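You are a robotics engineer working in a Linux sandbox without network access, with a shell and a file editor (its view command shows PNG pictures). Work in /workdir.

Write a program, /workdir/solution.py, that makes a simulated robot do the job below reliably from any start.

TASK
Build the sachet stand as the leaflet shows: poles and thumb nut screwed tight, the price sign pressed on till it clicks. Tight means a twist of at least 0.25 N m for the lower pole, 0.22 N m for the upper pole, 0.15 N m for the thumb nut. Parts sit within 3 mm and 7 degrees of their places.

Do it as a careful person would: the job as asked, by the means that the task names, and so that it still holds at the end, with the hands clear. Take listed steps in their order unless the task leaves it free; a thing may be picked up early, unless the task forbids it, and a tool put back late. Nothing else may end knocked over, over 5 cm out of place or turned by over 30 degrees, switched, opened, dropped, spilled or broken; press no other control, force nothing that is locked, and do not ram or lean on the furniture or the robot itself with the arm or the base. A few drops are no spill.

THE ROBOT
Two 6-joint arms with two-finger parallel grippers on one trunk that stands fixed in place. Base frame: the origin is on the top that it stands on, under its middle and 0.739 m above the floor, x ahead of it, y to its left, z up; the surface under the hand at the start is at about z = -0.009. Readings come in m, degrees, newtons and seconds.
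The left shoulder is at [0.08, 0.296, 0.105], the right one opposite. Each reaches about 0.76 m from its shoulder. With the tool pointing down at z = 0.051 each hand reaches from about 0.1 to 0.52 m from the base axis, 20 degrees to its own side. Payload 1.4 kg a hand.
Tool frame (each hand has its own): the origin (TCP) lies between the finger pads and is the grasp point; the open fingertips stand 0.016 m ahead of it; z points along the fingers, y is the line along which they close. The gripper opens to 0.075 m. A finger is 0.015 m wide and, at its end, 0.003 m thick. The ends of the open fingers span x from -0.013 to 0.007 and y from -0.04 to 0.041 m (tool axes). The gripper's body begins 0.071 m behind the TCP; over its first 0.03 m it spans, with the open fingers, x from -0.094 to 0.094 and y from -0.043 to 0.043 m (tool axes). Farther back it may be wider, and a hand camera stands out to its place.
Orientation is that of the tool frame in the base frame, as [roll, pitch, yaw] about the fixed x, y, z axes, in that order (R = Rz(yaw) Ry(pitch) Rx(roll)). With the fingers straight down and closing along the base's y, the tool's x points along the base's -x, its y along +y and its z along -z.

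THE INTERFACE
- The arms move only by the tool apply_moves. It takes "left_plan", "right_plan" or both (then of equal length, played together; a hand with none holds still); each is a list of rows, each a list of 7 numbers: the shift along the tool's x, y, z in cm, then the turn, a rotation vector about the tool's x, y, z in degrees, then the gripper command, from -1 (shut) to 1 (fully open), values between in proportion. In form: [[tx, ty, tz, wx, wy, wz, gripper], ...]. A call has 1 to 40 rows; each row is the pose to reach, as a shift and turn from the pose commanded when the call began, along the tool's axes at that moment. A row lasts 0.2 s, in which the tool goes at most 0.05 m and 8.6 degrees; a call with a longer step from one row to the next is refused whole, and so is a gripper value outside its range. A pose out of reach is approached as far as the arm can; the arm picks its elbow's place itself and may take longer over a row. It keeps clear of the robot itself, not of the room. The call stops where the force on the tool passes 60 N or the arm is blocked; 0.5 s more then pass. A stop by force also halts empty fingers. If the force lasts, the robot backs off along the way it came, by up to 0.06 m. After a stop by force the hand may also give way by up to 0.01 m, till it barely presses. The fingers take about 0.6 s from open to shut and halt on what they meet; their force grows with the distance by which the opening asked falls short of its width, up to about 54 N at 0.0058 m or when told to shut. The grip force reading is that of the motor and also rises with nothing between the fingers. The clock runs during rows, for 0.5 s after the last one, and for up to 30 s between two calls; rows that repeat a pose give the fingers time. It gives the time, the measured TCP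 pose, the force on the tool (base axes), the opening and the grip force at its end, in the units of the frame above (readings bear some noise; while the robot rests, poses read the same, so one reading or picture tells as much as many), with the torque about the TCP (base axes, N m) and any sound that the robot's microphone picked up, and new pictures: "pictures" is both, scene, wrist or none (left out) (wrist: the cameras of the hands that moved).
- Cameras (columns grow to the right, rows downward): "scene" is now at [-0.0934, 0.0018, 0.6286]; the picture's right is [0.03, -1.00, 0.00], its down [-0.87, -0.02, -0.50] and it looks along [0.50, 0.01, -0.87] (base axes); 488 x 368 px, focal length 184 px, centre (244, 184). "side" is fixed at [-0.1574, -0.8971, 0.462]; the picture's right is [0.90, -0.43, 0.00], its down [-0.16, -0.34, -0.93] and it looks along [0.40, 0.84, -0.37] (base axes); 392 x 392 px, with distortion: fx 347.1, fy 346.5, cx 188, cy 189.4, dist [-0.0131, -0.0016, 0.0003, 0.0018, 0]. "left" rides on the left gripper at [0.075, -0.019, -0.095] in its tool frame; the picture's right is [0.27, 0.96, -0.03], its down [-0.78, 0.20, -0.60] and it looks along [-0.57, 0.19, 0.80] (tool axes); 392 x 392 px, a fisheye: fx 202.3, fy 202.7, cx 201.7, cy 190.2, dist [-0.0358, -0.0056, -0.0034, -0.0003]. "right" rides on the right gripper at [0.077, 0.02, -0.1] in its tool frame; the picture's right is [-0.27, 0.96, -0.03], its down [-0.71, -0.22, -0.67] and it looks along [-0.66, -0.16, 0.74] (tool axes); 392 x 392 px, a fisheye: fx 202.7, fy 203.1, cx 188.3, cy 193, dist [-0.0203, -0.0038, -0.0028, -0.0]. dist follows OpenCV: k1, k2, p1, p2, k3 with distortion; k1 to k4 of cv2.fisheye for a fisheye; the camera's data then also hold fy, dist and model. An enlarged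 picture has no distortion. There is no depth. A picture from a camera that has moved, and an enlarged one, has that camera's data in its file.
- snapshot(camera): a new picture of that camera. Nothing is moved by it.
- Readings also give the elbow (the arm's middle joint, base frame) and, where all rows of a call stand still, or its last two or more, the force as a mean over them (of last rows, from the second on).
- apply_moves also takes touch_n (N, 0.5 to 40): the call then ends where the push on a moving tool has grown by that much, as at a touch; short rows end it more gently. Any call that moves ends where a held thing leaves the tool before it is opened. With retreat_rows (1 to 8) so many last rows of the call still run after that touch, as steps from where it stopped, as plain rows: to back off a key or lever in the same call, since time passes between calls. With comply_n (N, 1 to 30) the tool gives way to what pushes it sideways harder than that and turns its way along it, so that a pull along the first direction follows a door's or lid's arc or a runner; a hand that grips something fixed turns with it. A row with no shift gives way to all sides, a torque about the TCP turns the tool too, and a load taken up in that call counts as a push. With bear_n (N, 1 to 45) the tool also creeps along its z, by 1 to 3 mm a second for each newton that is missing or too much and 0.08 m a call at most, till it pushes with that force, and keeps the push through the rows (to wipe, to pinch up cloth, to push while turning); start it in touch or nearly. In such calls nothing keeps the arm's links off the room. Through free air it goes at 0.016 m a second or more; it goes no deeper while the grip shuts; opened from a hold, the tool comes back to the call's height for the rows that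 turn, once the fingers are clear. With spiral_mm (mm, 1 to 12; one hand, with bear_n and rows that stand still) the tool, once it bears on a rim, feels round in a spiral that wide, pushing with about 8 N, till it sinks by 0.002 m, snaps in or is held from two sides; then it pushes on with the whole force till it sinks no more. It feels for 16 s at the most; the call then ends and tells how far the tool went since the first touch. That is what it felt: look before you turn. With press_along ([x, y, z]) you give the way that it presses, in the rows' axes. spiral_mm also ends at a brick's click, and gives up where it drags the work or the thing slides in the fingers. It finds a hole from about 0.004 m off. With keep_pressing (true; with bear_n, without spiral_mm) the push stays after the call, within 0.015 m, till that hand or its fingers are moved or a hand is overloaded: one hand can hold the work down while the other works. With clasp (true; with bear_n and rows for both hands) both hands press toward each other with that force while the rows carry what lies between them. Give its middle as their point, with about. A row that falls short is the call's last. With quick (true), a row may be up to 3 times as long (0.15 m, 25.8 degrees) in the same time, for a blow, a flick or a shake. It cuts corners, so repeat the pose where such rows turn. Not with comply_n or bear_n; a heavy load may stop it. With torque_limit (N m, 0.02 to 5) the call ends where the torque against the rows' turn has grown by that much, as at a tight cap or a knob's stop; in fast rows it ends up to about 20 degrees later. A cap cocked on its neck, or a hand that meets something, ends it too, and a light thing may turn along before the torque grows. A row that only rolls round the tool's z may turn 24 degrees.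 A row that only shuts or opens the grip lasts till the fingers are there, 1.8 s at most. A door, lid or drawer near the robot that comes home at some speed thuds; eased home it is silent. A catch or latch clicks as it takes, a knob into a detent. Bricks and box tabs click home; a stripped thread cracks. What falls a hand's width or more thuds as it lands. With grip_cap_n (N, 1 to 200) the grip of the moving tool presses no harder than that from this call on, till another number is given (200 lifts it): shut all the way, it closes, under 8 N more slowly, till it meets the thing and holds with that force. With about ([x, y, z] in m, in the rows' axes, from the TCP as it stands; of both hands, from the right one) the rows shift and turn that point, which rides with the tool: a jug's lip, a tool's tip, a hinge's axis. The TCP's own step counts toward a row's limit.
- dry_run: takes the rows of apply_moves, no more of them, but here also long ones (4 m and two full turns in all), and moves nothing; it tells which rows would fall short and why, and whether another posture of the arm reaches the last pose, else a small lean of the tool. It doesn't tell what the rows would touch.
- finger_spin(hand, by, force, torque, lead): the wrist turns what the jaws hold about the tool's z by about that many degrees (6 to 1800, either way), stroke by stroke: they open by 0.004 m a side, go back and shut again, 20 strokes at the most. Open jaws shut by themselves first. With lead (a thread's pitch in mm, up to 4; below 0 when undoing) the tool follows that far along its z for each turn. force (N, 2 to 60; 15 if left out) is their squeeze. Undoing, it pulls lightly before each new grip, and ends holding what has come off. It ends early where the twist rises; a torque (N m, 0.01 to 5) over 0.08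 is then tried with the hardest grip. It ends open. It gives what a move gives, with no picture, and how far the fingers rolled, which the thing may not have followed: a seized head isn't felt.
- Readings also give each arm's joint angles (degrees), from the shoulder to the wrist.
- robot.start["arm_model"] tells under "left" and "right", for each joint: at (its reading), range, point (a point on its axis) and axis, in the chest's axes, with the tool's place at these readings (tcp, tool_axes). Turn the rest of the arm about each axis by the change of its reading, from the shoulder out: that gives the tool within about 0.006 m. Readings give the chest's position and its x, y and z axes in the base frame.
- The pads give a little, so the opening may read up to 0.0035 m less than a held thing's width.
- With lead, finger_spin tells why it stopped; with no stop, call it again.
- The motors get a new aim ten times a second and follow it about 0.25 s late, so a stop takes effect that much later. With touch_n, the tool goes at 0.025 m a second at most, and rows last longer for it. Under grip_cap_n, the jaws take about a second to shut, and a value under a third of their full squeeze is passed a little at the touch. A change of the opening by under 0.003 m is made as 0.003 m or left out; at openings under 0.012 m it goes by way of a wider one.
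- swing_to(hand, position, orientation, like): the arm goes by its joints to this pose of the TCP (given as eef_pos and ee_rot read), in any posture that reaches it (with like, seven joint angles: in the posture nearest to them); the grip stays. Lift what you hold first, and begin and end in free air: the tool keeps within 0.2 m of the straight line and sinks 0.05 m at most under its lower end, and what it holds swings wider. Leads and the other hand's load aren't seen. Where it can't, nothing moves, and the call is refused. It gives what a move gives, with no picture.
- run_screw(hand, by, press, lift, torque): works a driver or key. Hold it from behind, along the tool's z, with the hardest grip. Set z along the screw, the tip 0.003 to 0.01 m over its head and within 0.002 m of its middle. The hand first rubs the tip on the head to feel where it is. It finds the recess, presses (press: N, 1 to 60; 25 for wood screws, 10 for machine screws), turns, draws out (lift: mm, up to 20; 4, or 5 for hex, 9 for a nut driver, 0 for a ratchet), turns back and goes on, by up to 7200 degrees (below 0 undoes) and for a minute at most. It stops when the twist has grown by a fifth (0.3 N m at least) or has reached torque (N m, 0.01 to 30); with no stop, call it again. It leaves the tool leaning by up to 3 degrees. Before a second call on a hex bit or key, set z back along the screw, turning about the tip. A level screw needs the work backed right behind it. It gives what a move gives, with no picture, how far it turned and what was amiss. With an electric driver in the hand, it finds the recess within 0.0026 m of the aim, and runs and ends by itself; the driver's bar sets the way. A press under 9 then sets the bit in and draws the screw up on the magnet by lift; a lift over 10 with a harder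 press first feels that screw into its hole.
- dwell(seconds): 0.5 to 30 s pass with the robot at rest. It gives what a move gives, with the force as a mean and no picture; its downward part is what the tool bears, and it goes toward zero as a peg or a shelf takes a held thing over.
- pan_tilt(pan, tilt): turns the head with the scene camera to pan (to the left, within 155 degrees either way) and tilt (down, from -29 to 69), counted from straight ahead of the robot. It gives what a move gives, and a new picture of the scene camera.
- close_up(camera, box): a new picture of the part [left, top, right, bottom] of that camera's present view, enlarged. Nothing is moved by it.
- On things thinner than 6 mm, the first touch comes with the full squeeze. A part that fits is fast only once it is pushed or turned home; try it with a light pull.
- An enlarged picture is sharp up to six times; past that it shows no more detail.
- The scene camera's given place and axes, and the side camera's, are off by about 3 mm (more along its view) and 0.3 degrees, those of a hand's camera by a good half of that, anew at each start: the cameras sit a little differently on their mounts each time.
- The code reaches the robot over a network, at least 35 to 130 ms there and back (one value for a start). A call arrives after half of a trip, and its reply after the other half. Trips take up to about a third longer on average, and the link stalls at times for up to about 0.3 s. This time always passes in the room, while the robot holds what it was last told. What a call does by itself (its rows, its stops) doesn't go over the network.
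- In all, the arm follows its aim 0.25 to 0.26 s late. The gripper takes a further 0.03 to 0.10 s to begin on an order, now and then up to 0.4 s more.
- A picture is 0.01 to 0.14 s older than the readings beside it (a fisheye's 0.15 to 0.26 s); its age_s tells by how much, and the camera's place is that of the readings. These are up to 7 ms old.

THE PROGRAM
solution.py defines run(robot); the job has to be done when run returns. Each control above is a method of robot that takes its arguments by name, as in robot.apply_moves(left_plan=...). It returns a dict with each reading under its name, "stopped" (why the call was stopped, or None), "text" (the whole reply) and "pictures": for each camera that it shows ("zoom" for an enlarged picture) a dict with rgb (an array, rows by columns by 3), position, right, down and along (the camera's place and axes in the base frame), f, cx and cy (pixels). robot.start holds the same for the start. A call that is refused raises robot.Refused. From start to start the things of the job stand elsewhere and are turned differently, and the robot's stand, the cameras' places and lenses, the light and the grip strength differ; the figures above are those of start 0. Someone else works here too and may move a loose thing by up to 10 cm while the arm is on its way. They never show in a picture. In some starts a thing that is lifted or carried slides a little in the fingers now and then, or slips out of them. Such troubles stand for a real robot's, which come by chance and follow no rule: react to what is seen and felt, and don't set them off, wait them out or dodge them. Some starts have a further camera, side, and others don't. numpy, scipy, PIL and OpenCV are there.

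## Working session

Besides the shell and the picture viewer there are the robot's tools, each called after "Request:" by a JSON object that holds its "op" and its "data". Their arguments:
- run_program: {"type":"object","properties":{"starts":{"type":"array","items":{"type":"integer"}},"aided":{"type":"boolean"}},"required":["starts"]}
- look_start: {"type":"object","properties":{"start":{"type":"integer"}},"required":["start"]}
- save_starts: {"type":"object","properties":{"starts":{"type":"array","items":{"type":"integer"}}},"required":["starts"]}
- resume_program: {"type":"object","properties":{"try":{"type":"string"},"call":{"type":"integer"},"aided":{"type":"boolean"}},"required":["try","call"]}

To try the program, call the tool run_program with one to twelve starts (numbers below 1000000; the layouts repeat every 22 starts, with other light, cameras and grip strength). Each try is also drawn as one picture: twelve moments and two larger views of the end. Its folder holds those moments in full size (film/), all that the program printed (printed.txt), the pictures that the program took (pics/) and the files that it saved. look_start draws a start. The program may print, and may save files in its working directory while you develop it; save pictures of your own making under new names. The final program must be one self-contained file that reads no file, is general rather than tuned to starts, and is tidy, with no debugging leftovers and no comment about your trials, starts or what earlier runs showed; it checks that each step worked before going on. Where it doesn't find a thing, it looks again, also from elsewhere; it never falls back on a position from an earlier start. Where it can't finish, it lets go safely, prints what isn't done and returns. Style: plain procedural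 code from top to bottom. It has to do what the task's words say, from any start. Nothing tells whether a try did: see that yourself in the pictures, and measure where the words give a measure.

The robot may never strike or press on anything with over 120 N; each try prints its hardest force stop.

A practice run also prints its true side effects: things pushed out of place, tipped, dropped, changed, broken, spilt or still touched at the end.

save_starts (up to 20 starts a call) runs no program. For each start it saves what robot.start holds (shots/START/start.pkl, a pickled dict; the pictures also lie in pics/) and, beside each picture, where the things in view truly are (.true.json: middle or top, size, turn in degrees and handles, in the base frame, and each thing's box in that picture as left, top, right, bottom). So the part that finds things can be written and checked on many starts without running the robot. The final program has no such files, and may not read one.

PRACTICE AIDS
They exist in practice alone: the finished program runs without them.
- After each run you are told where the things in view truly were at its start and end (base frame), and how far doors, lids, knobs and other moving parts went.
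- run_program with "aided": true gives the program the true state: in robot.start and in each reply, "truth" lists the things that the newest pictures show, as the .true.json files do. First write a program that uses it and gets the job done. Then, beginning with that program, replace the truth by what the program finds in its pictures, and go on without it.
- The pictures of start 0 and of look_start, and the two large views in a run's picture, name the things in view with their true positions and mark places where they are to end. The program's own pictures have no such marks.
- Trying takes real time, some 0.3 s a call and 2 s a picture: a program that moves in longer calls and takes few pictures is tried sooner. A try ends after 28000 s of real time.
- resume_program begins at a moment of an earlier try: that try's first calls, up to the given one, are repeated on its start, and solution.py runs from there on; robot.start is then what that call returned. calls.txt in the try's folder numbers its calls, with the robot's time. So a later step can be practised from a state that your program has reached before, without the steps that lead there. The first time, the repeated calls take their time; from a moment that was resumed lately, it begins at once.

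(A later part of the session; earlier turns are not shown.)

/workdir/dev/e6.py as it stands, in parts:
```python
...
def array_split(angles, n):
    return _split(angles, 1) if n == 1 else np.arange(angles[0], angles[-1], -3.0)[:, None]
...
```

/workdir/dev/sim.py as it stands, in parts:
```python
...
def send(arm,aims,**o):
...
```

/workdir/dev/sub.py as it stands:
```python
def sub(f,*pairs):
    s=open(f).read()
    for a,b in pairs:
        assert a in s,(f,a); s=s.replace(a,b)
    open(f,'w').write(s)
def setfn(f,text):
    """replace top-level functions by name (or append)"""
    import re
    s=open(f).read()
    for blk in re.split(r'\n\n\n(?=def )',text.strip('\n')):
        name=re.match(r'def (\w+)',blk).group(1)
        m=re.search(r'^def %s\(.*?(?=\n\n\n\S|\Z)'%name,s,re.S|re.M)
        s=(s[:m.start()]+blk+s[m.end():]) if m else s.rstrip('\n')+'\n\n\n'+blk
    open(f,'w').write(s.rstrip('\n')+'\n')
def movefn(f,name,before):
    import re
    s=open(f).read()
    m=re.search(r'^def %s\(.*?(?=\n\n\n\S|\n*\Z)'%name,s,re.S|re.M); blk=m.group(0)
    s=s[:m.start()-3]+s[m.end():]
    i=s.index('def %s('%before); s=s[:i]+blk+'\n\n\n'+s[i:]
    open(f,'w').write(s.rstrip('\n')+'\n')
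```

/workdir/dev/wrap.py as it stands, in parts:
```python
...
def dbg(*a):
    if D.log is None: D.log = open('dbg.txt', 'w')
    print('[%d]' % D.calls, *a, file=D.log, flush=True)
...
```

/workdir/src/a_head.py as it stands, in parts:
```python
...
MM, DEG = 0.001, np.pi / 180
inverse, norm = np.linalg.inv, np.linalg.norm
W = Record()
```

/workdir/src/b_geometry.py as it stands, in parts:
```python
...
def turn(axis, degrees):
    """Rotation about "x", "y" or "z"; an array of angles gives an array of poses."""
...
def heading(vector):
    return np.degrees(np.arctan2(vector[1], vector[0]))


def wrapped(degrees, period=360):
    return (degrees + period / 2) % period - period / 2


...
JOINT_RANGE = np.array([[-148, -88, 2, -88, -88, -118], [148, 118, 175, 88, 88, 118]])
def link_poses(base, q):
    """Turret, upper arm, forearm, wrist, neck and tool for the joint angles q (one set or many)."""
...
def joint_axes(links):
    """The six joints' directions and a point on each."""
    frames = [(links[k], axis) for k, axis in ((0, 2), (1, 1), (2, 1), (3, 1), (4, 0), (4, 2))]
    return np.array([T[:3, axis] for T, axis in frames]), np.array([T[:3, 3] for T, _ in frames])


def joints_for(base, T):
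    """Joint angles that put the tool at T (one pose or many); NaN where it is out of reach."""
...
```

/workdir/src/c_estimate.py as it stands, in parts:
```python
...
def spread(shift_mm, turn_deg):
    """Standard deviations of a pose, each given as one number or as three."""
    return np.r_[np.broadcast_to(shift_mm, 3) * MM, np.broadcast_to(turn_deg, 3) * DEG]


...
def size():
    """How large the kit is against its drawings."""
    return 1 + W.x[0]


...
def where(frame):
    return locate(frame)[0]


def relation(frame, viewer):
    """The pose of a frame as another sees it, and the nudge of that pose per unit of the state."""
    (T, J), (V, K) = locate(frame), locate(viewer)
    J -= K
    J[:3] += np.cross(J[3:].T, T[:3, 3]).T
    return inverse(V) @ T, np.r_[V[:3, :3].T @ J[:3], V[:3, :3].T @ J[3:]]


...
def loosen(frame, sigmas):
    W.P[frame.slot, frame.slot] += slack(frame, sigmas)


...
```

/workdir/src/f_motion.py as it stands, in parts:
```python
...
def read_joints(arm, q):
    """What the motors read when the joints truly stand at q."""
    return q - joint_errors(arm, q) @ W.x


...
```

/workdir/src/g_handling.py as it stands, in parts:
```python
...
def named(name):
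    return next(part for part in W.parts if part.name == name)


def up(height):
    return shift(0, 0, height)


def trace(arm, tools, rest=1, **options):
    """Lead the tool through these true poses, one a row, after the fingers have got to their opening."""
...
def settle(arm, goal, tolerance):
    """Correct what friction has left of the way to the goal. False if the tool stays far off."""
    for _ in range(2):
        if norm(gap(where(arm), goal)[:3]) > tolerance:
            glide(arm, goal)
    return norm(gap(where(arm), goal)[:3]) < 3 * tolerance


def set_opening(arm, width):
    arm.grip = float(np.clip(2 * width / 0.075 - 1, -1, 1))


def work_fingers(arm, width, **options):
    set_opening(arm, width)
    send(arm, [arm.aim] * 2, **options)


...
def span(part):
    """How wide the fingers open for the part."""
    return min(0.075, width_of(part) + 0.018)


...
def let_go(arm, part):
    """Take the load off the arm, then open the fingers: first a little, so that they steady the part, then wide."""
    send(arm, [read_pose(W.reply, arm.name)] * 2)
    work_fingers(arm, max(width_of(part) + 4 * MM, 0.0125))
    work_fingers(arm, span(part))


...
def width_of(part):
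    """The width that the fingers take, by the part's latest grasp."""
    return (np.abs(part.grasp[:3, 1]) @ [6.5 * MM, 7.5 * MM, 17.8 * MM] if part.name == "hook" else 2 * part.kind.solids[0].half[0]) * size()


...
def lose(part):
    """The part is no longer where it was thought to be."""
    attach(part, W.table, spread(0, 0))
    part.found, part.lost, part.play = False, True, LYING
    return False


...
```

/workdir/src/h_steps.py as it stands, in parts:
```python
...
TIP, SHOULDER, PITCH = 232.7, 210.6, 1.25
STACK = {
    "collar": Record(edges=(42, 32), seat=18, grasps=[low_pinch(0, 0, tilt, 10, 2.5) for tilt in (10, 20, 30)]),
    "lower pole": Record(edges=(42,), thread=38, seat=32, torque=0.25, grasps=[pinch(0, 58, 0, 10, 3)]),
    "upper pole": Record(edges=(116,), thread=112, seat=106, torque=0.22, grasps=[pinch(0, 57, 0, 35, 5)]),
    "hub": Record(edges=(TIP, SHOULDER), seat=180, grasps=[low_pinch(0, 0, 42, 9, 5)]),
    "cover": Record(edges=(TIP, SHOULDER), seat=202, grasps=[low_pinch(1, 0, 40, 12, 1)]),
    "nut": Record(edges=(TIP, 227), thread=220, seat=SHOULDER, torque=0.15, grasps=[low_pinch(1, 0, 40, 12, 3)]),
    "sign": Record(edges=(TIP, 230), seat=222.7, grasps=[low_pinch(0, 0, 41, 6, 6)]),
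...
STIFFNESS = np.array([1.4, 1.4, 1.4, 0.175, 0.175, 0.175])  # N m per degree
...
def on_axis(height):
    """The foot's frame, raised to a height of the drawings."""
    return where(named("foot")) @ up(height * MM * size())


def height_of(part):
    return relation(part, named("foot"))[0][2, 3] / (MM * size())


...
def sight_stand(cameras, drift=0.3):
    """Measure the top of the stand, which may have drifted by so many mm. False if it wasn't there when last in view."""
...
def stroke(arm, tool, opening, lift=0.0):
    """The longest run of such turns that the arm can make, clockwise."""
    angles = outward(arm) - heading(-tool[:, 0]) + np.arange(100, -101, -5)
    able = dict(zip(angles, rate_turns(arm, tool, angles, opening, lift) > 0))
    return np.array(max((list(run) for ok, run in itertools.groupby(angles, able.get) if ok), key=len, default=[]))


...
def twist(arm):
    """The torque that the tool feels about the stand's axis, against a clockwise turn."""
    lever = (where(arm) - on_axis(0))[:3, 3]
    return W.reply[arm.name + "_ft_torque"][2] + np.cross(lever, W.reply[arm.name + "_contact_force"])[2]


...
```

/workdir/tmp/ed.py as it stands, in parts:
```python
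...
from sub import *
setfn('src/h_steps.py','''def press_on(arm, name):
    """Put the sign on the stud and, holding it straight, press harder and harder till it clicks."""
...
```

```bash
cd /workdir && cat src/g_handling.py
```

```text
# ---------------------------------------------------------------- handling

HELD = spread((2, 0.3, 2), (1, 5, 1))


def named(name):
    return next(part for part in W.parts if part.name == name)


def up(height):
    return shift(0, 0, height)


def trace(arm, tools, rest=1, **options):
    """Lead the tool through these true poses, one a row, after the fingers have got to their opening."""
    path = joints_for(arm.base.pose, np.array(tools))
    if np.isnan(path).any():
        return False
    sense, arm.sense = arm.sense, np.clip(arm.sense + (path[-1] - true_joints(arm, arm.q)) / 0.3, -1, 1)
    path, arm.sense = [read_joints(arm, q) for q in path], sense
    return follow(arm, [arm.q] * (arm.grip != arm.gripped) + path, rest, **options)


def glide(arm, goal, stride=0.008, rest=1, **options):
    """Move the tool in a straight line to a true pose."""
    start = where(arm)
    step = gap(start, goal)
    count = int(max(norm(step[:3]) / stride, norm(step[3:]) / (4 * DEG))) + 1
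    return trace(arm, [nudged(start, step * k / count) for k in range(1, count + 1)], rest, **options)


def settle(arm, goal, tolerance):
    """Correct what friction has left of the way to the goal. False if the tool stays far off."""
    for _ in range(2):
        if norm(gap(where(arm), goal)[:3]) > tolerance:
            glide(arm, goal)
    return norm(gap(where(arm), goal)[:3]) < 3 * tolerance


def set_opening(arm, width):
    arm.grip = float(np.clip(2 * width / 0.075 - 1, -1, 1))


def work_fingers(arm, width, **options):
    set_opening(arm, width)
    send(arm, [arm.aim] * 2, **options)


def pinch(x, z, azimuth, tilt, depth):
    """Tool pose in a part's frame: the fingers close across the point (x, 0, z), which lies depth beyond the TCP (mm)."""
    return shift(x * MM, 0, z * MM) @ turn("z", azimuth) @ turn("y", 180 - tilt) @ shift(0, 0, -depth * MM)


def low_pinch(x, azimuth, tilt, depth, gap_mm):
    """A pinch whose fingertips stay so far above the part's underside."""
    return pinch(x, gap_mm + (16 - depth) * np.cos(tilt * DEG) + 7 * abs(np.sin(tilt * DEG)), azimuth, tilt, depth)


def rate(arm, tools, spared, opening, *others):
    """How good each tool pose is, together with its others, from the distance to joint stops and obstacles; below 0 if it won't do."""
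    q = joints_for(arm.base.pose, np.array([tools, *others]))
    margin = joint_margin(q - W.x[arm.offset]).min(0)
    for barred in arm.barred:
        margin[np.abs(q - barred).max(2).min(0) < 9] = 0
    score, able = np.full(len(tools), -1.0), np.flatnonzero(margin > 2.5)
    if len(able):
        room, floor, own = (value.reshape(len(q), -1).min(0) for value in
                            clearance(arm, q[:, able].reshape(-1, 6), obstacles(arm, spared, True), opening, load=False))
        ease = np.minimum(margin[able], 12) / 12 + 1 - np.abs(q[0, able, 4:]).sum(1) / 250
        space = np.minimum(np.minimum(room, (own + 0.012) * 0.3), 0.015) / 0.005
        score[able] = np.where(floor > 0, space + np.where(space > 0.1, ease, 0.9), -1)
    return score


def all_round(grasps):
    return (turn("z", np.arange(0, 360, 15))[:, None] @ np.array(grasps)).reshape(-1, 4, 4)


def grasps_of(part):
    """Every way to take the part off the table as it lies."""
    lean, tilts = quarters(tilt_of(part, where(part))), (-40, -30, -15, 0, 20, 40)
    if part.name == "hook":
        nubs = [pinch(66.75 * size(), (17.8 + 3.75 * abs(np.tan(tilt * DEG))) * size() + 0.9, 90 * side, tilt * side, 16)
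                for side in (-1, 1) for tilt in (-lean * np.array([0.54, 0.6]) if lean else (-45, -25, 0, 25, 45))]
        if not lean:
            bars = np.array([low_pinch(x, azimuth, tilt, 8, 3) for x in (16, 25, 37, 50) for azimuth in (0, 180) for tilt in tilts])
            to_head = distance_to([(np.eye(4), part.kind.solids[0], size())], carry(bars, FINGER_BEADS[:, :3])) - FINGER_BEADS[:, 3]
            return np.r_[nubs, bars[to_head.min(1) > 3 * MM]]
        flank = up(8.9 * MM * size()) @ turn("x", -lean)
        return np.array(nubs + [flank @ low_pinch(x, azimuth, tilt, 14.5, -2.5)
                                for x in (30, 48) for azimuth in (0, 180) for tilt in (-40, -20, 0, 20, 40, 55)])
    if part.name.endswith("pole"):
        aslant = [pinch(2 * np.sign(tilt), 56, 0, tilt, 11) for tilt in (-60, -55, -50, 55, 60, 65)]
        across = [pinch(0, z, 0, side + tilt, 11.5) for z in (25, 45) for side in (-90, 90) for tilt in (-30, -10, 10, 30)]
        return all_round([pinch(0, 58, 0, tilt, 8) for tilt in ((0, 15, 30) if part.name == "lower pole" else (35,))] + aslant + across)
    if lean == 90:
        return all_round([pinch(0, part.kind.height / 2 / MM, 0, side + tilt, 11) for side in (-90, 90) for tilt in tilts])
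    return inverse(tipped(part, lean)) @ all_round([low_pinch(0, 0, tilt, 11, max(1.5, part.kind.height / MM - 15)) for tilt in tilts])


def span(part):
    """How wide the fingers open for the part."""
    return min(0.075, width_of(part) + 0.018)


def rate_grasps(arm, part, poses, grasps):
    """Scores, poses by grasps, for taking the part where it would lie. A hook's small nub is the second choice."""
    poses = np.reshape(poses, (-1, 1, 4, 4))
    tools = poses @ grasps
    slope = np.abs(tools[..., 2, 1])
    score, level = np.full(slope.shape, -1.0), (slope < (0.5 if part.awry else 0.3 if part.name.endswith("pole") else 0.1)) & (tools[..., 2, 2] < -0.35)
    score[level] = rate(arm, tools[level], [part], span(part), standoff(part, poses, tools, 0.05)[level], up(0.035) @ tools[level])
    return score * (1 - slope) * (1 - 0.6 * (part.name == "hook") * (poses[..., 2, 2] > 0.995) * np.abs(grasps[:, 0, 1]))


def free_places(part, count):
    """Poses on bare table, between the arms, where there is room for the part."""
    spots = W.random.uniform([0.15, -0.32, 0], [0.42, 0.32, 0], (20 * count, 3))
    room = distance_to(things([part]) + MAST, carry(where(W.table), spots + [0, 0, 0.005])) - part.kind.radius
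    spots = spots[np.argsort(-np.minimum(room, 0.02), kind="stable")[:count]]
    return np.array([where(W.table) @ shift(*spot) @ turn("z", W.random.uniform(0, 360)) for spot in spots])


def best_transfer(part, pose, places, worth):
    """The best way to move the part from a pose to each of the places, as (score, arm, grasp, place), best first."""
    options, grasps = [], grasps_of(part)
    for arm in W.arms:
        here = rate_grasps(arm, part, pose, grasps)[0]
        some = [k for k in np.argsort(-here - W.random.uniform(0, 1, len(here)))[:16] if here[k] > 0]
        if some:
            there = np.minimum(rate_grasps(arm, part, places, grasps[some]), worth[:, None])
            score = np.minimum(there, here[some] + there / 10 - 0.1)
            options += [(row.max(), arm, grasps[some[row.argmax()]], place) for row, place in zip(score, places) if row.max() > 0]
    return sorted(options, key=lambda option: -option[0])


def plan_transfer(part, arm, finals):
    """The first move of those that bring the part upright to where the arm can take it by one of the final grasps."""
    lean, goals = quarters(tilt_of(part, where(part))), free_places(part, 200)
    short = 0 if part.name.endswith("pole") else 12 if part.name == "hook" or lean == 180 else 25
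    worth = np.maximum(rate_grasps(arm, part, goals @ tipped(part, 0), finals[::1 + len(finals) // 9]).max(1), 2.1 * bool(lean))
    goals, worth = goals[worth > 2] @ tipped(part, lean - np.sign(lean) * (90 - short)), worth[worth > 2]
    options = best_transfer(part, where(part), goals, worth)[:1]
    if options and options[0][0] > 3.3:
        return options[0]
    halts = free_places(part, 60) @ tipped(part, lean)
    for score, mover, grasp, place in best_transfer(part, where(part), halts, np.full(len(halts), 9))[:30]:
        if options and max(option[0] for option in options) >= min(score - 1, 3.2):
            break
        options += [(min(score, onward[0]) - 1, mover, grasp, place) for onward in best_transfer(part, place, goals, worth)[:1]]
    return max(options, key=lambda option: option[0], default=None)


def go_to(arm, tool):
    """Travel to a true pose; one that can't be got to is barred from then on."""
    q = joints_for(arm.base.pose, tool)
    if joint_margin(q) < -8:
        return False
    if not travel(arm, q):
        arm.barred.append(q)
        return False
    return True


def check_grip(arm, part):
    """See how the part sits in the fingers, where it may have slid. False if it has left them."""
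    if not holds(arm, part):
        return lose(part)
    loosen(part, HELD / 5)
    if not look(arm.camera, part, draws=4):
        look(arm.camera, part, 3 * HELD, 30)
    return True


def slid(part):
    """Whether the held part has moved so far in the fingers that it has to be taken anew."""
    off = gap(np.eye(4), part.pose @ part.grasp)
    return norm(off[:3]) > 5 * MM or part.pose[:3, 2] @ part.grasp[2, :3] < np.cos(9 * DEG)


def let_go(arm, part):
    """Take the load off the arm, then open the fingers: first a little, so that they steady the part, then wide."""
    send(arm, [read_pose(W.reply, arm.name)] * 2)
    work_fingers(arm, max(width_of(part) + 4 * MM, 0.0125))
    work_fingers(arm, span(part))


def pick(arm, part, grasp):
    """Take the part off the table by this grasp and lift it."""
    part.grasp, part.rest = grasp, resting(part, where(part))
    set_opening(arm, span(part))
    if not go_to(arm, standoff(part, where(part), where(part) @ grasp, 0.05)):
        return False
    seen = look(arm.camera, part, draws=6) is not False
    if seen:
        glide(arm, standoff(part, where(part), where(part) @ grasp, 0.02), rest=2)
    if not seen or not look(arm.camera, part, draws=2):
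        arm.barred.append(true_joints(arm, arm.q))
        return refute(part)
    glide(arm, where(part) @ grasp, 0.005)
    if not settle(arm, where(part) @ grasp, 1.2 * MM):
        arm.barred.append(true_joints(arm, arm.q))
        glide(arm, standoff(part, where(part), where(arm), 0.05), rest=2)
        return False
    work_fingers(arm, 0)
    attach(part, arm, spread((0.7, 0.8, 0.5), 0.8))
    off = gap(np.eye(4), part.pose @ grasp)
    part.pose, part.play = nudged(np.eye(4), off * [1, 0, 1, 0, 1, 0]) @ inverse(grasp), HELD
    if not holds(arm, part):
        arm.barred.append(true_joints(arm, arm.q))
        work_fingers(arm, span(part))
    glide(arm, up(0.035) @ where(arm), rest=2)
    return check_grip(arm, part)


def set_down(arm, part, place):
    """Put the held part on the table at this pose and take the hand away."""
    if not go_to(arm, up(0.03) @ place @ inverse(part.pose)) or not check_grip(arm, part):
        return False
    look(W.scene, part)
    glide(arm, up(0.005) @ place @ inverse(part.pose))
    glide(arm, up(-0.002) @ place @ inverse(part.pose), 0.002, free=False)
    lean = tilt_of(part, place)
    place = shift(*(where(part) - place)[:2, 3], 0) @ place @ inverse(tipped(part, lean)) @ tipped(part, quarters(lean))
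    let_go(arm, part)
    reset(part, W.table, inverse(where(W.table)) @ place, spread((2, 2, 0.2), (0.1, 0.1, 3)))
    part.play, part.awry = LYING, False
    glide(arm, standoff(part, place, where(arm), 0.05), rest=2)
    return not 5 < abs(lean) < 45 and look(arm.camera, part, draws=6) or lose(part)


def standoff(part, poses, tools, distance):
    """Tool poses so far short of a grasp: back along the fingers for a standing pole or a fallen hook, else straight up."""
    level = poses[..., 2:3, 2:3] > 0.5
    return np.where(level if part.name.endswith("pole") else ~level & (part.name == "hook"), tools @ up(-1.4 * distance), up(distance) @ tools)


def width_of(part):
    """The width that the fingers take, by the part's latest grasp."""
    return (np.abs(part.grasp[:3, 1]) @ [6.5 * MM, 7.5 * MM, 17.8 * MM] if part.name == "hook" else 2 * part.kind.solids[0].half[0]) * size()


def holds(arm, part):
    return part.parent is arm and abs(arm.opening + 1.5 * MM - width_of(part)) < 3.5 * MM


def lose(part):
    """The part is no longer where it was thought to be."""
    attach(part, W.table, spread(0, 0))
    part.found, part.lost, part.play = False, True, LYING
    return False


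def refute(part):
    """The part has turned out not to lie where it was seen."""
    part.refuted.append(place_of(part, relation(part, W.table)[0]))
    return lose(part)


def fetch(arm, part, finals):
    """Get the part into the arm's hand by one of the final grasps, after moving it about on the table if need be."""
    if part.parent is arm and check_grip(arm, part) and not slid(part):
        return True
    balked = 0
    for _ in range(40):
        if not all(map(put_away, W.arms)) or not (part.found or search(part)):
            return False
        if not part.sure and not examine(part):
            continue
        scores = rate_grasps(arm, part, where(part), finals)[0] - 9 * (where(part)[2, 2] < 0.5)
        plan = None if scores.max() > 2.2 else plan_transfer(part, arm, finals)
        if scores.max() > max(0, plan[0] if plan else 0):
            plan = scores.max(), arm, finals[scores.argmax()], None
        if plan and plan[0] > (balked < 3) and carry_out(part, *plan):
            if plan[3] is None and part.parent is arm and not slid(part):
                return True
        else:
            dbg('PLAN', part.name, 'none', plan and plan[0], balked)
            balked += 1
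            if balked > 20:
                return refute(part)
            if balked % 3 == 0:
                (drag if balked % 9 else make_room)(part)
    return False


def carry_out(part, score, arm, grasp, place):
    """Pick the part up by a grasp, and set it down at the place if there is one. False if the robot won't go there."""
    dbg('PLAN', part.name, round(score, 1), arm.name, grasp[2, 2].round(2), place is not None and np.r_[place[:3, 3], place[2, 2]])
    poses = [where(part)] + [place] * (place is not None)
    able = park(other_arm(arm)) and all(allowed(arm, standoff(part, T, T @ grasp, z)) for T in poses for z in (0, 0.05))
    if able and recheck(poses) and pick(arm, part, grasp) and place is not None:
        set_down(arm, part, place)
    return able


def make_room(part):
    """Move the nearest loose part that may be in the way to another spot."""
    def away(poses):
        return norm(poses[..., :2, 3] - place_of(part, where(part))[:2], axis=-1)

    for other in sorted(loose_parts(), key=lambda other: away(where(other))):
        if other is not part and away(where(other)) < 0.19:
            places = free_places(other, 100) @ tipped(other, quarters(tilt_of(other, where(other))))
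            for plan in best_transfer(other, where(other), places, 9 * (away(places) > 0.22))[:1]:
                carry_out(other, *plan)
                return


def plan_drags(part):
    """Ways to draw a part that is not tall to where it can be grasped, as (score, arm, the tool touching its top, shift), best first."""
    corners = carry(scaled(where(part)), part.kind.corners)
    top = carry(scaled(where(part)), part.kind.solids[0].corners)
    tools = turn("z", W.random.uniform(0, 360, 600)) @ turn("y", W.random.uniform(120, 180, 600)) @ turn("z", W.random.uniform(0, 360, 600))
    tips = carry(tools, np.array([(x, y, 16) for x in (-5, 6) for y in (-2, 2)]) * MM)
    tools[:, :3, 3] = np.r_[top[:, :2].mean(0), top[:, 2].max()] - tips[np.arange(len(tips)), tips[..., 2].argmin(1)]
    plans = []
    for way in ring(0.07, 0, 12)[1:] if np.ptp(top[:, 2]) < 0.065 else []:
        room = distance_to(things([part]) + MAST, np.r_[corners, (corners + corners.mean(0)) / 2] + np.linspace(0, way, 9)[:, None]).min(1)
        if room.min() > min(room[0] - 1 * MM, 4 * MM):
            worth = max(rate_grasps(arm, part, shift(*way) @ where(part), grasps_of(part)).max() for arm in W.arms)
            starts = tools[tools[:, :3, 2] @ way < 0.01]
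            for arm in W.arms * int(worth > 1):
                scores = rate(arm, starts, [part], 0, up(0.03) @ starts, shift(*way / 2) @ starts, shift(*way) @ starts)
                plans.append((min(scores.max(), worth) * (1 + worth / 10), arm, starts[scores.argmax()], shift(*way)))
    return sorted((plan for plan in plans if plan[0] > 0), key=lambda plan: -plan[0])


def drag(part):
    """Draw a part that can't be grasped where it lies onto open table, with the shut fingertips resting on it."""
    for score, arm, tool, way in plan_drags(part)[:1]:
        dbg('PLAN drag', part.name, score, arm.name, way[:2, 3], tool[2, :3])
        touch = inverse(where(part)) @ tool
        set_opening(arm, 0)
        if park(other_arm(arm)) and allowed(arm, tool) and go_to(arm, up(0.03) @ tool):
            if look(arm.camera, part, draws=6) is not False:
                settle(arm, up(4 * MM) @ where(part) @ touch, 1 * MM)
                glide(arm, up(-8 * MM) @ where(part) @ touch, 0.003, free=False)
                glide(arm, way @ up(-8 * MM) @ where(part) @ touch, 0.003, free=False)
                glide(arm, up(0.04) @ where(arm))
            lose(part)


def loose_parts():
    return [part for part in W.parts if part.found and part.parent is W.table and part.name != "foot"]


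def put_away(arm):
    """Set down whatever the arm holds, the way it lay, on any bare spot that the arm can get to."""
    for part in W.parts:
        for _ in range(6):
            if part.parent is arm and check_grip(arm, part):
                places = free_places(part, 150) @ part.rest
                place = places[rate_grasps(arm, part, places, part.grasp[None]).argmax()]
                if allowed(arm, place @ part.grasp):
                    set_down(arm, part, place)
    return not any(part.parent is arm for part in W.parts)


def recheck(poses):
    """Look whether the loose parts near these poses, and the tall one, are still where they were; search for one that isn't."""
    for part in loose_parts():
        before = where(part)
        near = min(norm((before - pose)[:2, 3]) for pose in poses) < 0.13
        if (near or part.name == "upper pole") and in_sight(W.scene, part) > 0.7 and look(W.scene, part, draws=2) is False and not part.faint:
            lose(part)
            part.faint = search(part) and norm((where(part) - before)[:3, 3]) < 0.01
            return False
    return True


def tilt_of(part, pose):
    """By how many degrees a part in this pose has tipped over; a hook does so to one side or the other."""
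    return heading(pose[2, [2, 1]]) if part.name == "hook" else np.degrees(np.arccos(pose[2, 2].clip(-1, 1)))


def quarters(angle):
    return 90 * round(angle / 90)
```

```bash
cd /workdir && cat > tmp/p.py <<'EOF'
import sys; sys.path.insert(0,'dev')
from sub import *
f='src/h_steps.py'
setfn(f,'''
def bear(arm, tool, force, rows=2):
    """Aim the motors, over so many rows, so that the tool, held at this true pose, presses down the stand's axis with the force."""
    q = joints_for(arm.base.pose, tool)
    axes, pivots = joint_axes(link_poses(arm.base.pose, q))
    lead = -force * np.cross(axes, on_axis(0)[:3, 3] - pivots)[:, 2] / STIFFNESS
    path = np.linspace(joints_for(arm.nominal, arm.aim), np.clip(read_joints(arm, q) + lead, *JOINT_RANGE), rows + 1)
    return not np.isnan(path).any() and send(arm, link_poses(arm.nominal, np.r_[path[1:], path[[-1, -1]]])[5])


def tighten(arm, torque, rows):
    """With the hardest grip, press down and turn on toward this twist, in small steps of so many rows. Returns the twist that was held."""
    work_fingers(arm, 0, grip_cap_n=200)
    tool, angle, twists = inverse(on_axis(0)) @ where(arm), 0, []
    for _ in range(14):
        angle += np.clip((torque - twist(arm)) / 0.17, 0, 3)
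        bear(arm, on_axis(0) @ turn("z", -angle) @ tool, 13, rows)
        twists.append(twist(arm))
    dbg('TIGHT', angle, np.array(twists), W.reply[arm.name + "_contact_force"])
    bear(arm, where(arm), 0)
    return sorted(twists)[-4]


def run_down(arm, part):
    """Turn the part stroke by stroke with a light grip till it resists, then tighten it, in several grips if anything gives. True if it is tight."""
    job, resists, held = STACK[part.name], False, []
    for count in range(70):
        tool = up(height_of(part) * MM * size()) @ job.grasps[0]
        angles = stroke(arm, tool, span(part))
        if len(angles) < 6:
            return False
        sits = resists or held or height_of(part) < job.seat - 0.8
        now = angles.mean() + wrapped(heading(-relation(arm, named("foot"))[0][:, 0]) - angles.mean())
        set_opening(arm, span(part))
        trace(arm, on_axis(0) @ turn("z", np.linspace(now, angles[0], int(abs(angles[0] - now) / 7) + 2)) @ tool, rest=2)
        if sits or count % 3 == 0:
            loosen(part, spread((0, 0, 0.4), (0, 0, 10)))
            if not sight_stand([arm.camera] + [W.scene] * bool(sits), 2 if sits else 0.5) or height_of(part) > job.thread + 8:
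                return False
        if sits and height_of(part) < job.seat + 2.5:
            settle(arm, on_axis(0) @ turn("z", angles[0]) @ tool, 1.2 * MM)
            slow = bool(held) and job.grips > 1
            excess = tighten(arm, job.torque + (0.6 if slow else 0.47), 30 if slow else 2) - job.torque
            held = held + [excess] if excess > 0.1 else []
            if held:
                let_go(arm, part)
                if sum(value > 0.3 for value in held) >= job.grips or len(held) >= job.grips + 3:
                    return True
                continue
        set_opening(arm, 0)
        for piece in np.array_split(angles, 1 + len(angles) // 11 * (height_of(part) < job.seat + 1.5)):
            whole = trace(arm, on_axis(0) @ turn("z", piece) @ tool, free=False, grip_cap_n=17 if part.name == "nut" else 22)
            dbg('TWIST', count, whole, round(twist(arm), 2), 'h', round(height_of(part) - job.seat, 1), len(piece))
            resists = not whole or twist(arm) > 0.18
            if resists:
                break
        if arm.opening < width_of(part) / 2:
            return lose(part)
        swept = 90 + wrapped(angles[0] - heading(-relation(arm, named("foot"))[0][:, 0]) - 90)
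        part.pose = up(-PITCH * MM * swept / 360) @ turn("z", -swept) @ part.pose
    return False
''')
sub(f,('torque=0.25, ','torque=0.25, grips=7, '),('torque=0.22, ','torque=0.22, grips=1, '),('torque=0.15, ','torque=0.15, grips=1, '))
EOF
python tmp/p.py; cat dev/e4.py; cat dev/wrap.py; for s in 66 68 69 71 72 73 74 76 77; do echo $s $(cat runs/023_start$s/printed.txt | tr '\n' ';' | cut -c1-400); done
```

```text
def rel(part, base):
    A, B = where(part), where(base)
    return np.round(np.r_[(A[:3, 3] - B[:3, 3]) / MM, (A[:2, 2] - B[:2, 2]) / DEG, wrapped(heading(A[:, 0]) - heading(B[:, 0]))], 1)
_attempt, _scan, _survey, _search = attempt, scan, survey, search
def attempt(step, what):
    robot, W.robot = W.robot, None; _pk.dump((D.calls, dict(vars(W))), open('ck_%04d.pkl' % D.calls, 'wb')); W.robot = robot
    ok = _attempt(step, what)
    if not ok: print('x', what, D.calls, end='; ')
    return ok
def scan(view, spots, *a):
    robot, W.robot = W.robot, None; W.view = Record(**dict(vars(view), rgb=view.rgb.clip(0, 255).astype(np.uint8), slopes={})); _pk.dump((D.calls, dict(vars(W))), open('scan_%04d.pkl' % D.calls, 'wb')); W.robot = robot; del W.view
    return _scan(view, spots, *a)
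def survey():
    _survey(); compare(truth()); dbg('size', size(), 'table', W.table.pose[2, 3])
def search(part, *a):
    c = D.calls; tell(part.name); ok = _search(part, *a); D.searches = getattr(D, 'searches', 0) + 1
    if D.searches < 8: print('s', part.name, c, int(ok), end='; ')
    assert D.searches < 25
    return ok
def experiment(robot):
    _run(robot)

# ======== development wrapper ========
import pickle as _pk, time as _time, traceback as _tb, os as _os
np.set_printoptions(precision=2, suppress=True, linewidth=170)
D = Record(calls=0, zooms=0, log=None, truth={}, fits=0, events=[], t0=_time.time())
NAMES={'stand foot':'foot','collar':'collar','slotted hub':'hub','hook arm':'hook','hub cover':'cover','lower pole':'lower pole','upper pole':'upper pole','thumb nut':'nut','price sign':'sign'}
def dbg(*a):
    if D.log is None: D.log = open('dbg.txt', 'w')
    print('[%d]' % D.calls, *a, file=D.log, flush=True)
_STD = ('t:', 'left_', 'right_', 'chest', 'head', 'left joints', 'right joints')
class Spy:
    def __init__(self, robot):
        self._r, self.start, self.Refused = robot, robot.start, robot.Refused
    def __getattr__(self, name):
        def call(**kw):
            try: r = getattr(self._r, name)(**kw)
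            except self.Refused as e:
                dbg('REFUSED', name, e); raise
            D.calls += 1; D.zooms += name == 'close_up'
            if name not in ('close_up', 'snapshot', 'dry_run'):
                h = kw.get('hand') or ('left' if 'left_plan' in kw else 'right')
                extra = [l for l in r['text'].split('\n') if not l.startswith(_STD)]
                dbg('  ', name, {k: (len(v) if 'plan' in k else np.round(v, 2).tolist() if not isinstance(v, str) else v) for k, v in kw.items()}, 't', r['t'], r[h + '_eef_pos'], 'F', r[h + '_contact_force'], 'M', r[h + '_ft_torque'], 'w', r[h + '_grip_width'], r[h + '_grip_force'], *extra)
                D.events.append(('move', D.calls, {k: v for k, v in r.items() if k not in ('pictures', 'text', 'truth')}, {a.name: a.aim for a in W.arms}, name, kw))
            if name == 'dry_run' and 'every' not in r['text']: dbg('DRY', r['text'][:300].replace('\n', ' '))
            if r.get('truth'): D.last = r['truth']
            return r
        return call
_match = match
def match(view, part, play, draws=0):
    fit = _match(view, part, play, draws)
    if fit is None:
        dbg('fit', view.camera.name, part.name, None); return fit
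    H, m = measurement(view.camera, part, fit)
    g = gap(relation(part, view.camera)[0], fit.pose)
    txt = '%s %s sup %.2f sh %.2f sur %.0f' % (view.camera.name, part.name, fit.support, fit.share, surprise(H, m))
    dbg('fit', txt, 'mm', np.round(g[:3] / MM, 1), 'deg', np.round(g[3:] / DEG, 1))
    D.events.append(('fit', D.calls, view.camera.name, [p is part for p in W.parts].index(True) if any(p is part for p in W.parts) else -1, fit.pose, fit.rates, fit.misfit, fit.support, fit.share, size(), D.zooms - 1, part.name))
    if view.rgb.shape[1] < 500:
        im = np.clip(view.rgb * 1.3, 0, 255).astype(np.uint8)[..., ::-1].copy()
        for u, w in zip(fit.edges.pixels, fit.weight):
            cv2.circle(im, tuple(np.round(u * 16).astype(int).tolist()), 12, (255, 255, 255) if w > 0.3 else (255, 0, 255), -1, cv2.LINE_AA, 4)
        cv2.putText(im, '%d %s' % (D.calls, txt), (2, 12), 0, 0.42, (0, 255, 255), 1, cv2.LINE_AA)
        D.fits += 1; cv2.imwrite('fit_%04d_%03d.jpg' % (D.calls, D.fits % 1000), im)
    return fit
def checkpoint(name):
    robot, W.robot = W.robot, None
    _pk.dump((D.calls, dict(vars(W))), open('ck_%s.pkl' % name, 'wb')); W.robot = robot
    dbg('CHECKPOINT', name); print(name[:5], D.calls, end='; ')
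def restore(robot, path):
    D.base, state = _pk.load(open(path, 'rb')); vars(W).update(state); W.robot = robot; D.calls = D.base
    for p in W.parts: p.kind = KINDS[p.name]; p.refuted = getattr(p, 'refuted', []); p.awry = getattr(p, 'awry', False); p.lost = getattr(p, 'lost', False); p.sure = getattr(p, 'sure', True)
    for a in W.arms: a.gripped = a.grip; a.barred = getattr(a, 'barred', [])
    W.random = np.random.default_rng(0)
def truth(name=None, camera='scene'):
    T = W.robot.snapshot(camera=camera).get('truth', [])
    return [t for t in T if name is None or NAMES.get(t['name']) in name]
def tell(*names):
    for t in truth(names): dbg('TRUTH', t['name'], t['centre'], 'yaw', t['yaw'], 'tilt', t['tilt'], t['foot_top_z'])
def tpose(t, sc):
    k = KINDS[NAMES[t['name']]]; R = turn('z', t['yaw'])
    if t['tilt'] > 45: return shift(*t['centre'][:2], 0.0125 * sc) @ R @ turn('y', 90) @ shift(0, 0, -k.middle[2] * sc)
    return shift(*t['centre'][:2], 0) @ R @ shift(-k.middle[0] * sc, 0, 0)
def compare(T):
    for p in W.parts:
        c = carry(scaled(where(p)), p.kind.middle[None])[0]
        t = min([t for t in T if NAMES.get(t['name']) == p.name], key=lambda t: norm(c - t['centre']), default=None)
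        if t and p.found: dbg('CMP', p.name, np.round((c - t['centre']) / MM, 1), 'yaw %.0f/%.0f' % (heading(where(p)[:, 0]), t['yaw']), 'tilt', t['tilt'])
_run = globals().get('run')
def run(robot):
    try: experiment(Spy(robot))
    except Exception: print(_tb.format_exc()[-200:]); dbg(_tb.format_exc())
    _pk.dump(D.events, open('events.pkl', 'wb')); print('calls', D.calls, 'real s', round(_time.time() - D.t0))
66 s sign 63 1; s hook 529 1; s hook 605 1; x 5 763; s hook 763 1; s hook 814 1; s sign 1075 1; x sign 1103; s sign 1103 1; The sachet stand is built.;calls 1223 real s 3052;
68 s sign 56 1; x collar 134; s hook 637 1; s hook 663 1; x sign 1162; x sign 1178; x sign 1194; x sign 1210; x sign 1226; x sign 1242; Not done: sign;calls 1243 real s 3257;
69 s hook 57 1; x 1 428; s hook 711 1; x 6 739; s hook 739 1; s hook 780 1; s hook 815 1; s hook 849 1; x 6 873; s hook 873 1; The sachet stand is built.;calls 1239 real s 2938;
71 s hub 59 1; s hook 82 1; s lower pole 162 1; s lower pole 184 1; The sachet stand is built.;calls 1088 real s 2896;
72 s hub 60 1; s hub 436 1; x cover 883; The sachet stand is built.;calls 1130 real s 2864;
73 s lower pole 125 1; s lower pole 145 1; s lower pole 169 1; s lower pole 182 1; s hook 809 1; s hook 845 1; The sachet stand is built.;calls 1124 real s 2964;
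74 s collar 65 1; s hook 394 1; s hook 447 1; s hook 606 1; x 3 633; s hook 633 1; s hook 723 1; The sachet stand is built.;calls 1223 real s 2984;
76 s hook 449 1; s hook 474 1; x sign 1139; x sign 1156; x sign 1173; x sign 1190; x sign 1207; x sign 1224; Not done: sign;calls 1225 real s 3306;
77 s nut 877 1; s nut 910 1; The sachet stand is built.;calls 1102 real s 2922;
```

```bash
cd /workdir && cat dv; ./dv 023_start66 490 830 'PLAN|SEARCH|OPTION|TRUTH|STEP|heard|stopped|HOOK' 150 | head -70
```

```text
#!/bin/bash
# dv run from to [pattern]
f=$(ls -d /workdir/runs/$1*|head -1)/dbg.txt
awk -v a=$2 -v b=$3 '{n=substr($1,2)+0; if ($1 ~ /^\[/) k=n; if (k>=a && k<=b) print}' $f | grep -E "${4:-.}" | sed -E "s/apply_moves \{'(l|r)[a-z]*_plan': /mv \1 /; s/  +/ /g; s/, /,/g; s/\[ /[/g; s/ \]/]/g; s/([^0-9])0\.([0-9])/\1.\2/g" | cut -c1-${5:-260}
[500] HOOK down [.35 .37 -3.22 -6.16 -8.06 -.47]
[503] HOOK wiggled [.4 .32 -3.12 -6.36 -8.45 -.42]
[504] HOOK level [-.02 .58 -5.99 .04 -.11 -.07]
[505] HOOK deeper [.57 -.1 -13.73 .08 -.28 .02]
[506] HOOK deeper [-.25 -.38 -17.12 -.38 .55 .01]
[518] STEP 1 True
[518] PLAN hook 4.4 right -1.0 [.15 -.12 -.01 1.]
[519] PLAN hook none 4.369386076657905 0
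[519] PLAN hook 4.3 right -.94 [.24 -.13 -.01 1.]
[520] PLAN hook none 4.30417186295335 1
[520] PLAN hook 4.0 right -.94 [.16 -.17 -.01 1.]
[521] PLAN hook none 4.025757328806659 2
[521] PLAN drag hook 7.129231762968724 left [.06 .03] [-.45 -.12 -.88]
[530] TRUTH hook arm [.336,-.188,.185] yaw -125.0 tilt 4 [.169,.2]
[530] TRUTH hook arm [.179,-.239,-.004] yaw -37.0 tilt 90 [-.012,.005]
[530] TRUTH hook arm [.249,-.004,.004] yaw -110.0 tilt 0 [-.009,.018]
[530] TRUTH hook arm [.221,.103,.004] yaw -138.0 tilt 0 [-.009,.018]
[530] TRUTH hook arm [.139,-.024,.004] yaw -87.0 tilt 0 [-.009,.018]
[530] TRUTH hook arm [.466,.037,.004] yaw -115.0 tilt 0 [-.009,.018]
[530] SEARCH hook
[540] OPTION hook .85 [.14 -.23 .01] -37 [-.04 -1. 0.] False True
[542] OPTION hook .82 [.14 -.23 .01] -37 [-.04 -1. 0.] False True
[542] PLAN hook 3.3 left -.0 [.3 .12 0. 0.]
[561] PLAN hook 2.4 right -.0 [.33 -.03 0. 0.]
[563] PLAN hook none 2.4394006538136805 3
[563] PLAN hook 2.1 right -.0 [.3 -.04 0. 0.]
[564] PLAN hook none 2.1224482127508746 4
[564] PLAN hook 2.8 right -.0 [.19 -.16 0. 0.]
[585] PLAN hook 3.4 right -.59 [.38 .09 -.01 .98]
[606] TRUTH hook arm [.336,-.188,.185] yaw -125.0 tilt 4 [.169,.2]
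[606] TRUTH hook arm [.361,.061,.004] yaw -123.0 tilt 0 [-.009,.018]
[606] TRUTH hook arm [.249,-.004,.004] yaw -110.0 tilt 0 [-.009,.018]
[606] TRUTH hook arm [.221,.103,.004] yaw -138.0 tilt 0 [-.009,.018]
[606] TRUTH hook arm [.139,-.024,.004] yaw -87.0 tilt 0 [-.009,.018]
[606] TRUTH hook arm [.466,.037,.004] yaw -115.0 tilt 0 [-.009,.018]
[606] SEARCH hook
[617] OPTION hook .89 [.38 .09 0.] -123 [0. 0. 1.] False True
[619] OPTION hook .85 [.38 .09 0.] -123 [0. 0. 1.] False True
[619] PLAN hook 4.9 right -.81 False
[644] HOOK down [-.09 -.17 -2.54 -5.99 -7.87 -.25]
[647] HOOK wiggled [-1.5 -.24 -2.35 -6.56 -6.78 -1.47]
[648] HOOK level [-.34 .53 -6.41 -.16 -.12 -.07]
[649] HOOK deeper [-1.05 .55 -13.47 -.15 -.13 -.14]
[650] HOOK deeper [-1.88 .99 -15.95 -.38 .64 -.2]
[651] HOOK deeper [-2.02 .76 -16.13 -.4 .93 -.13]
[652] HOOK deeper [-.85 .37 -16.34 -.52 .86 .05]
[653] HOOK deeper [-.45 .49 -16.45 -.52 .85 .05]
[665] STEP 2 True
[665] PLAN hook 4.8 right -.81 False
[688] HOOK down [-.36 -1.26 1.49 -6.63 -7.26 -.18]
[692] HOOK wiggled [.41 .25 -3.57 -6.21 -7.67 -1.12]
[693] HOOK level [.04 .43 -5.83 .02 -.09 -.04]
[694] HOOK deeper [-.19 .1 -12.38 -.08 .09 .1]
[695] HOOK deeper [.22 .42 -17.03 -.28 .48 .12]
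[707] STEP 3 True
[707] PLAN hook 4.9 right -.81 False
[732] HOOK down [-.65 -1.47 .99 -6.66 -7.22 -.03]
[736] HOOK wiggled [.11 .24 -4.26 -6.37 -7.58 -.8]
[737] HOOK level [.09 -.36 -6.05 -.08 -.06 .2]
[738] HOOK deeper [.05 -.24 -12.66 -.34 .13 .11]
[739] HOOK deeper [-.07 -.71 -18.29 -.11 .33 .13]
[751] STEP 4 True
[751] PLAN hook 4.9 right -.81 False
[762] mv r 22} t 1167.7 [.3013,-.0261,.1044] F [.9,-.4,-1.2] M [.04,-.03,.03] w .0 40.6 stopped in row 5 (right hand): the held thing left the tool; t
[763] STEP 5 False
[764] TRUTH hook arm [.397,-.103,.187] yaw 55.0 tilt 3 [.172,.201]
[764] TRUTH hook arm [.419,-.15,.185] yaw -5.0 tilt 5 [.168,.201]
[764] TRUTH hook arm [.28,-.012,-.004] yaw -119.0 tilt 90 [-.012,.005]
[764] TRUTH hook arm [.337,-.188,.186] yaw -125.0 tilt 4 [.172,.201]
[764] TRUTH hook arm [.139,-.024,.004] yaw -87.0 tilt 0 [-.009,.018]
```

```bash
cd /workdir && ./dv 023_start68 95 136 '.' 170 | tail -42; ./dv 023_start72 865 885 '.' 170 | tail -16
```

```text
[104] fit left collar sup .66 sh .79 sur 0 mm [.1 -0. -.5] deg [.3 .2 -0.]
[105] fit left foot sup .87 sh .10 sur 8 mm [2.6 4. 3.4] deg [-.1 -8.4 7.6]
[106] fit scene foot sup .31 sh .53 sur 7 mm [1.4 -2.8 3.1] deg [.2 7.7 13.3]
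[107] fit scene collar sup .73 sh .41 sur 5 mm [-.4 1.1 .2] deg [0. .2 0.]
[108] mv l 7} t 155.7 [.3634,.0359,.0681] F [-.1,.8,.1] M [.02,.0,.03] w .0407 54.7
[109] fit left collar sup .68 sh .80 sur 0 mm [0. 0. -.2] deg [-0. .1 .1]
[110] fit scene collar sup .83 sh .42 sur 6 mm [-.6 .2 -.7] deg [.2 .1 -0.]
[111] mv l 4} t 157.2 [.3616,.0347,.0615] F [2.0,-2.5,1.4] M [.06,.0,.03] w .0407 55.3
[112] fit left collar sup .70 sh .79 sur 0 mm [-0. .1 -.1] deg [-.3 .1 -.2]
[113] mv l 5} t 158.9 [.3615,.0347,.0597] F [.2,-.5,9.2] M [.09,.01,.02] w .0407 54.9
[113] EDGE collar 42 0 [-.3 .2 42.7 0. .1 18.6] 42.566650652302094
[114] mv l 39} t 167.2 [.3618,.0346,.0607] F [1.9,-.2,3.5] M [.03,.03,-.03] w .0407 55.0
[115] mv l 4} t 168.7 [.3628,.0365,.0594] F [-1.1,.2,9.9] M [.13,-.03,-.02] w .0407 54.3
[115] EDGE collar 42 1 [-.2 .6 41. -.3 -0. 18.7] 40.951203314344454
[116] mv l 5} t 170.2 [.3642,.0362,.065] F [-2.6,2.6,-.7] M [.0,-.04,.02] w .0407 55.1
[117] fit left collar sup .68 sh .79 sur 0 mm [0. -.1 -0.] deg [.2 .1 .2]
[118] fit scene collar sup .85 sh .40 sur 6 mm [.5 .7 .5] deg [.1 .1 .1]
[119] mv l 7} t 172.4 [.363,.0368,.0597] F [.7,-.9,8.4] M [.07,-.02,.0] w .0407 54.8
[119] EDGE collar 42 2 [-.6 .1 42.5 .2 -.1 18.6] 42.45640132687349
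[120] mv l 39} t 180.8 [.362,.035,.0611] F [2.5,-1.4,3.3] M [.05,.0,-.01] w .0407 54.4
[121] mv l 4} t 182.2 [.3633,.0366,.0598] F [-1.7,1.3,5.3] M [.05,.01,.04] w .0407 54.7
[121] EDGE collar 42 3 [-.2 -.1 41.1 -.4 .3 18.6] 40.999574639256345
[122] mv l 5} t 183.7 [.3634,.0367,.0632] F [-2.1,1.3,-1.1] M [.0,-.03,.01] w .0407 54.8
[123] fit left collar sup .67 sh .79 sur 0 mm [-0. 0. -.2] deg [.2 -1. .9]
[124] fit scene collar sup .85 sh .40 sur 5 mm [.1 .5 .1] deg [-.2 -0. .1]
[125] mv l 6} t 185.7 [.3625,.0371,.0597] F [1.1,-1.1,9.2] M [.03,-.02,.02] w .0407 55.2
[125] EDGE collar 42 4 [-1.1 .3 42.3 .1 -.1 18.5] 42.16919783140741
[126] mv l 39} t 194.0 [.3631,.038,.0607] F [.9,-1.7,2.1] M [-.01,.05,.06] w .0405 54.4
[127] mv l 4} t 195.4 [.3616,.0361,.0595] F [-1.7,.7,3.2] M [.03,.05,.02] w .0405 54.4
[127] EDGE collar 42 5 [-1.1 .4 40.6 -.1 .2 18.6] 40.53624998188609
[128] mv l 5} t 196.9 [.3624,.0359,.0623] F [-1.9,2.4,-1.5] M [-.03,.0,.01] w .0405 54.5
[129] fit left collar sup .69 sh .78 sur 0 mm [0. 0. -.1] deg [-.1 .2 -0.]
[130] fit scene collar sup .85 sh .38 sur 5 mm [-.4 -.2 -.9] deg [-.2 -.3 .2]
[131] mv l 5} t 198.7 [.3624,.0357,.0597] F [1.0,-.2,9.1] M [.03,.04,.02] w .0405 54.4
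[131] EDGE collar 42 6 [-.2 .2 42.5 -.1 .1 18.6] 42.446969683126156
[132] mv l 39} t 207.0 [.3637,.0367,.0608] F [1.4,-2.2,3.7] M [.06,.01,.0] w .0405 54.6
[133] mv l 5} t 208.6 [.3632,.0366,.0597] F [-1.2,-.4,5.2] M [.03,.0,.05] w .0405 54.6
[133] EDGE collar 42 7 [.3 .6 41.8 -.4 .1 18.6] 41.71054604003412
[134] mv l 9} t 210.9 [.3641,.0361,.0796] F [-.8,.3,-2.0] M [.01,-.06,.04] w .0405 54.4
[134] STEP collar False
[135] fit left collar sup .71 sh .76 sur 0 mm [-0. 0. .1] deg [-.1 .1 -.2]
[136] fit scene foot sup .35 sh .53 sur 2 mm [-1.1 -2.3 5.1] deg [.3 -7.6 -13.2]
[872] MISS .6 3
[873] fit right cover sup .56 sh 1.00 sur 3 mm [-.4 .3 .4] deg [-0. 1.1 .1]
[874] mv r 6} t 1293.7 [.2166,-.2054,.0338] F [.6,.8,1.4] M [-.02,.06,.01] w .0749 .1
[875] fit right cover sup .57 sh 1.00 sur 7 mm [.7 -.4 -.7] deg [-0. .1 .4]
[876] mv r 6} t 1295.7 [.2184,-.2035,.0127] F [-.6,-.5,1.0] M [-.01,.05,.01] w .0749 .0
[877] mv r 2} t 1297.4 [.2188,-.2034,.0125] F [-.8,2.1,2.8] M [-.07,.07,-.02] w .0586 59.6
[878] mv r 7} t 1299.4 [.221,-.2035,.049] F [-.5,.6,-1.8] M [.05,-.01,-.02] w .0586 59.6
[879] fit right cover sup .65 sh .86 sur 22 mm [.9 1.3 4.4] deg [-.2 -.6 1.6]
[880] fit scene upper pole sup .64 sh .40 sur 1 mm [-0. .4 .5] deg [-.4 3.4 6.6]
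[881] fit scene hub sup .49 sh .84 sur 1 mm [-.5 -.2 .9] deg [-.3 -.7 0.]
[882] mv r 28} t 1306.2 [.3504,-.0962,.2753] F [-.5,.3,2.1] M [-.02,.05,.0] w .0586 60.0
[882] MISS .7 3
[883] fit right cover sup .66 sh .85 sur 1 mm [0. -.2 .6] deg [.5 -.2 -.3]
[883] STEP cover False
[884] fit right cover sup .66 sh .85 sur 0 mm [-0. -.1 .5] deg [.1 -.2 -.1]
[885] fit right cover sup .67 sh .84 sur 0 mm [0. -0. .2] deg [-.1 -.6 .1]
```

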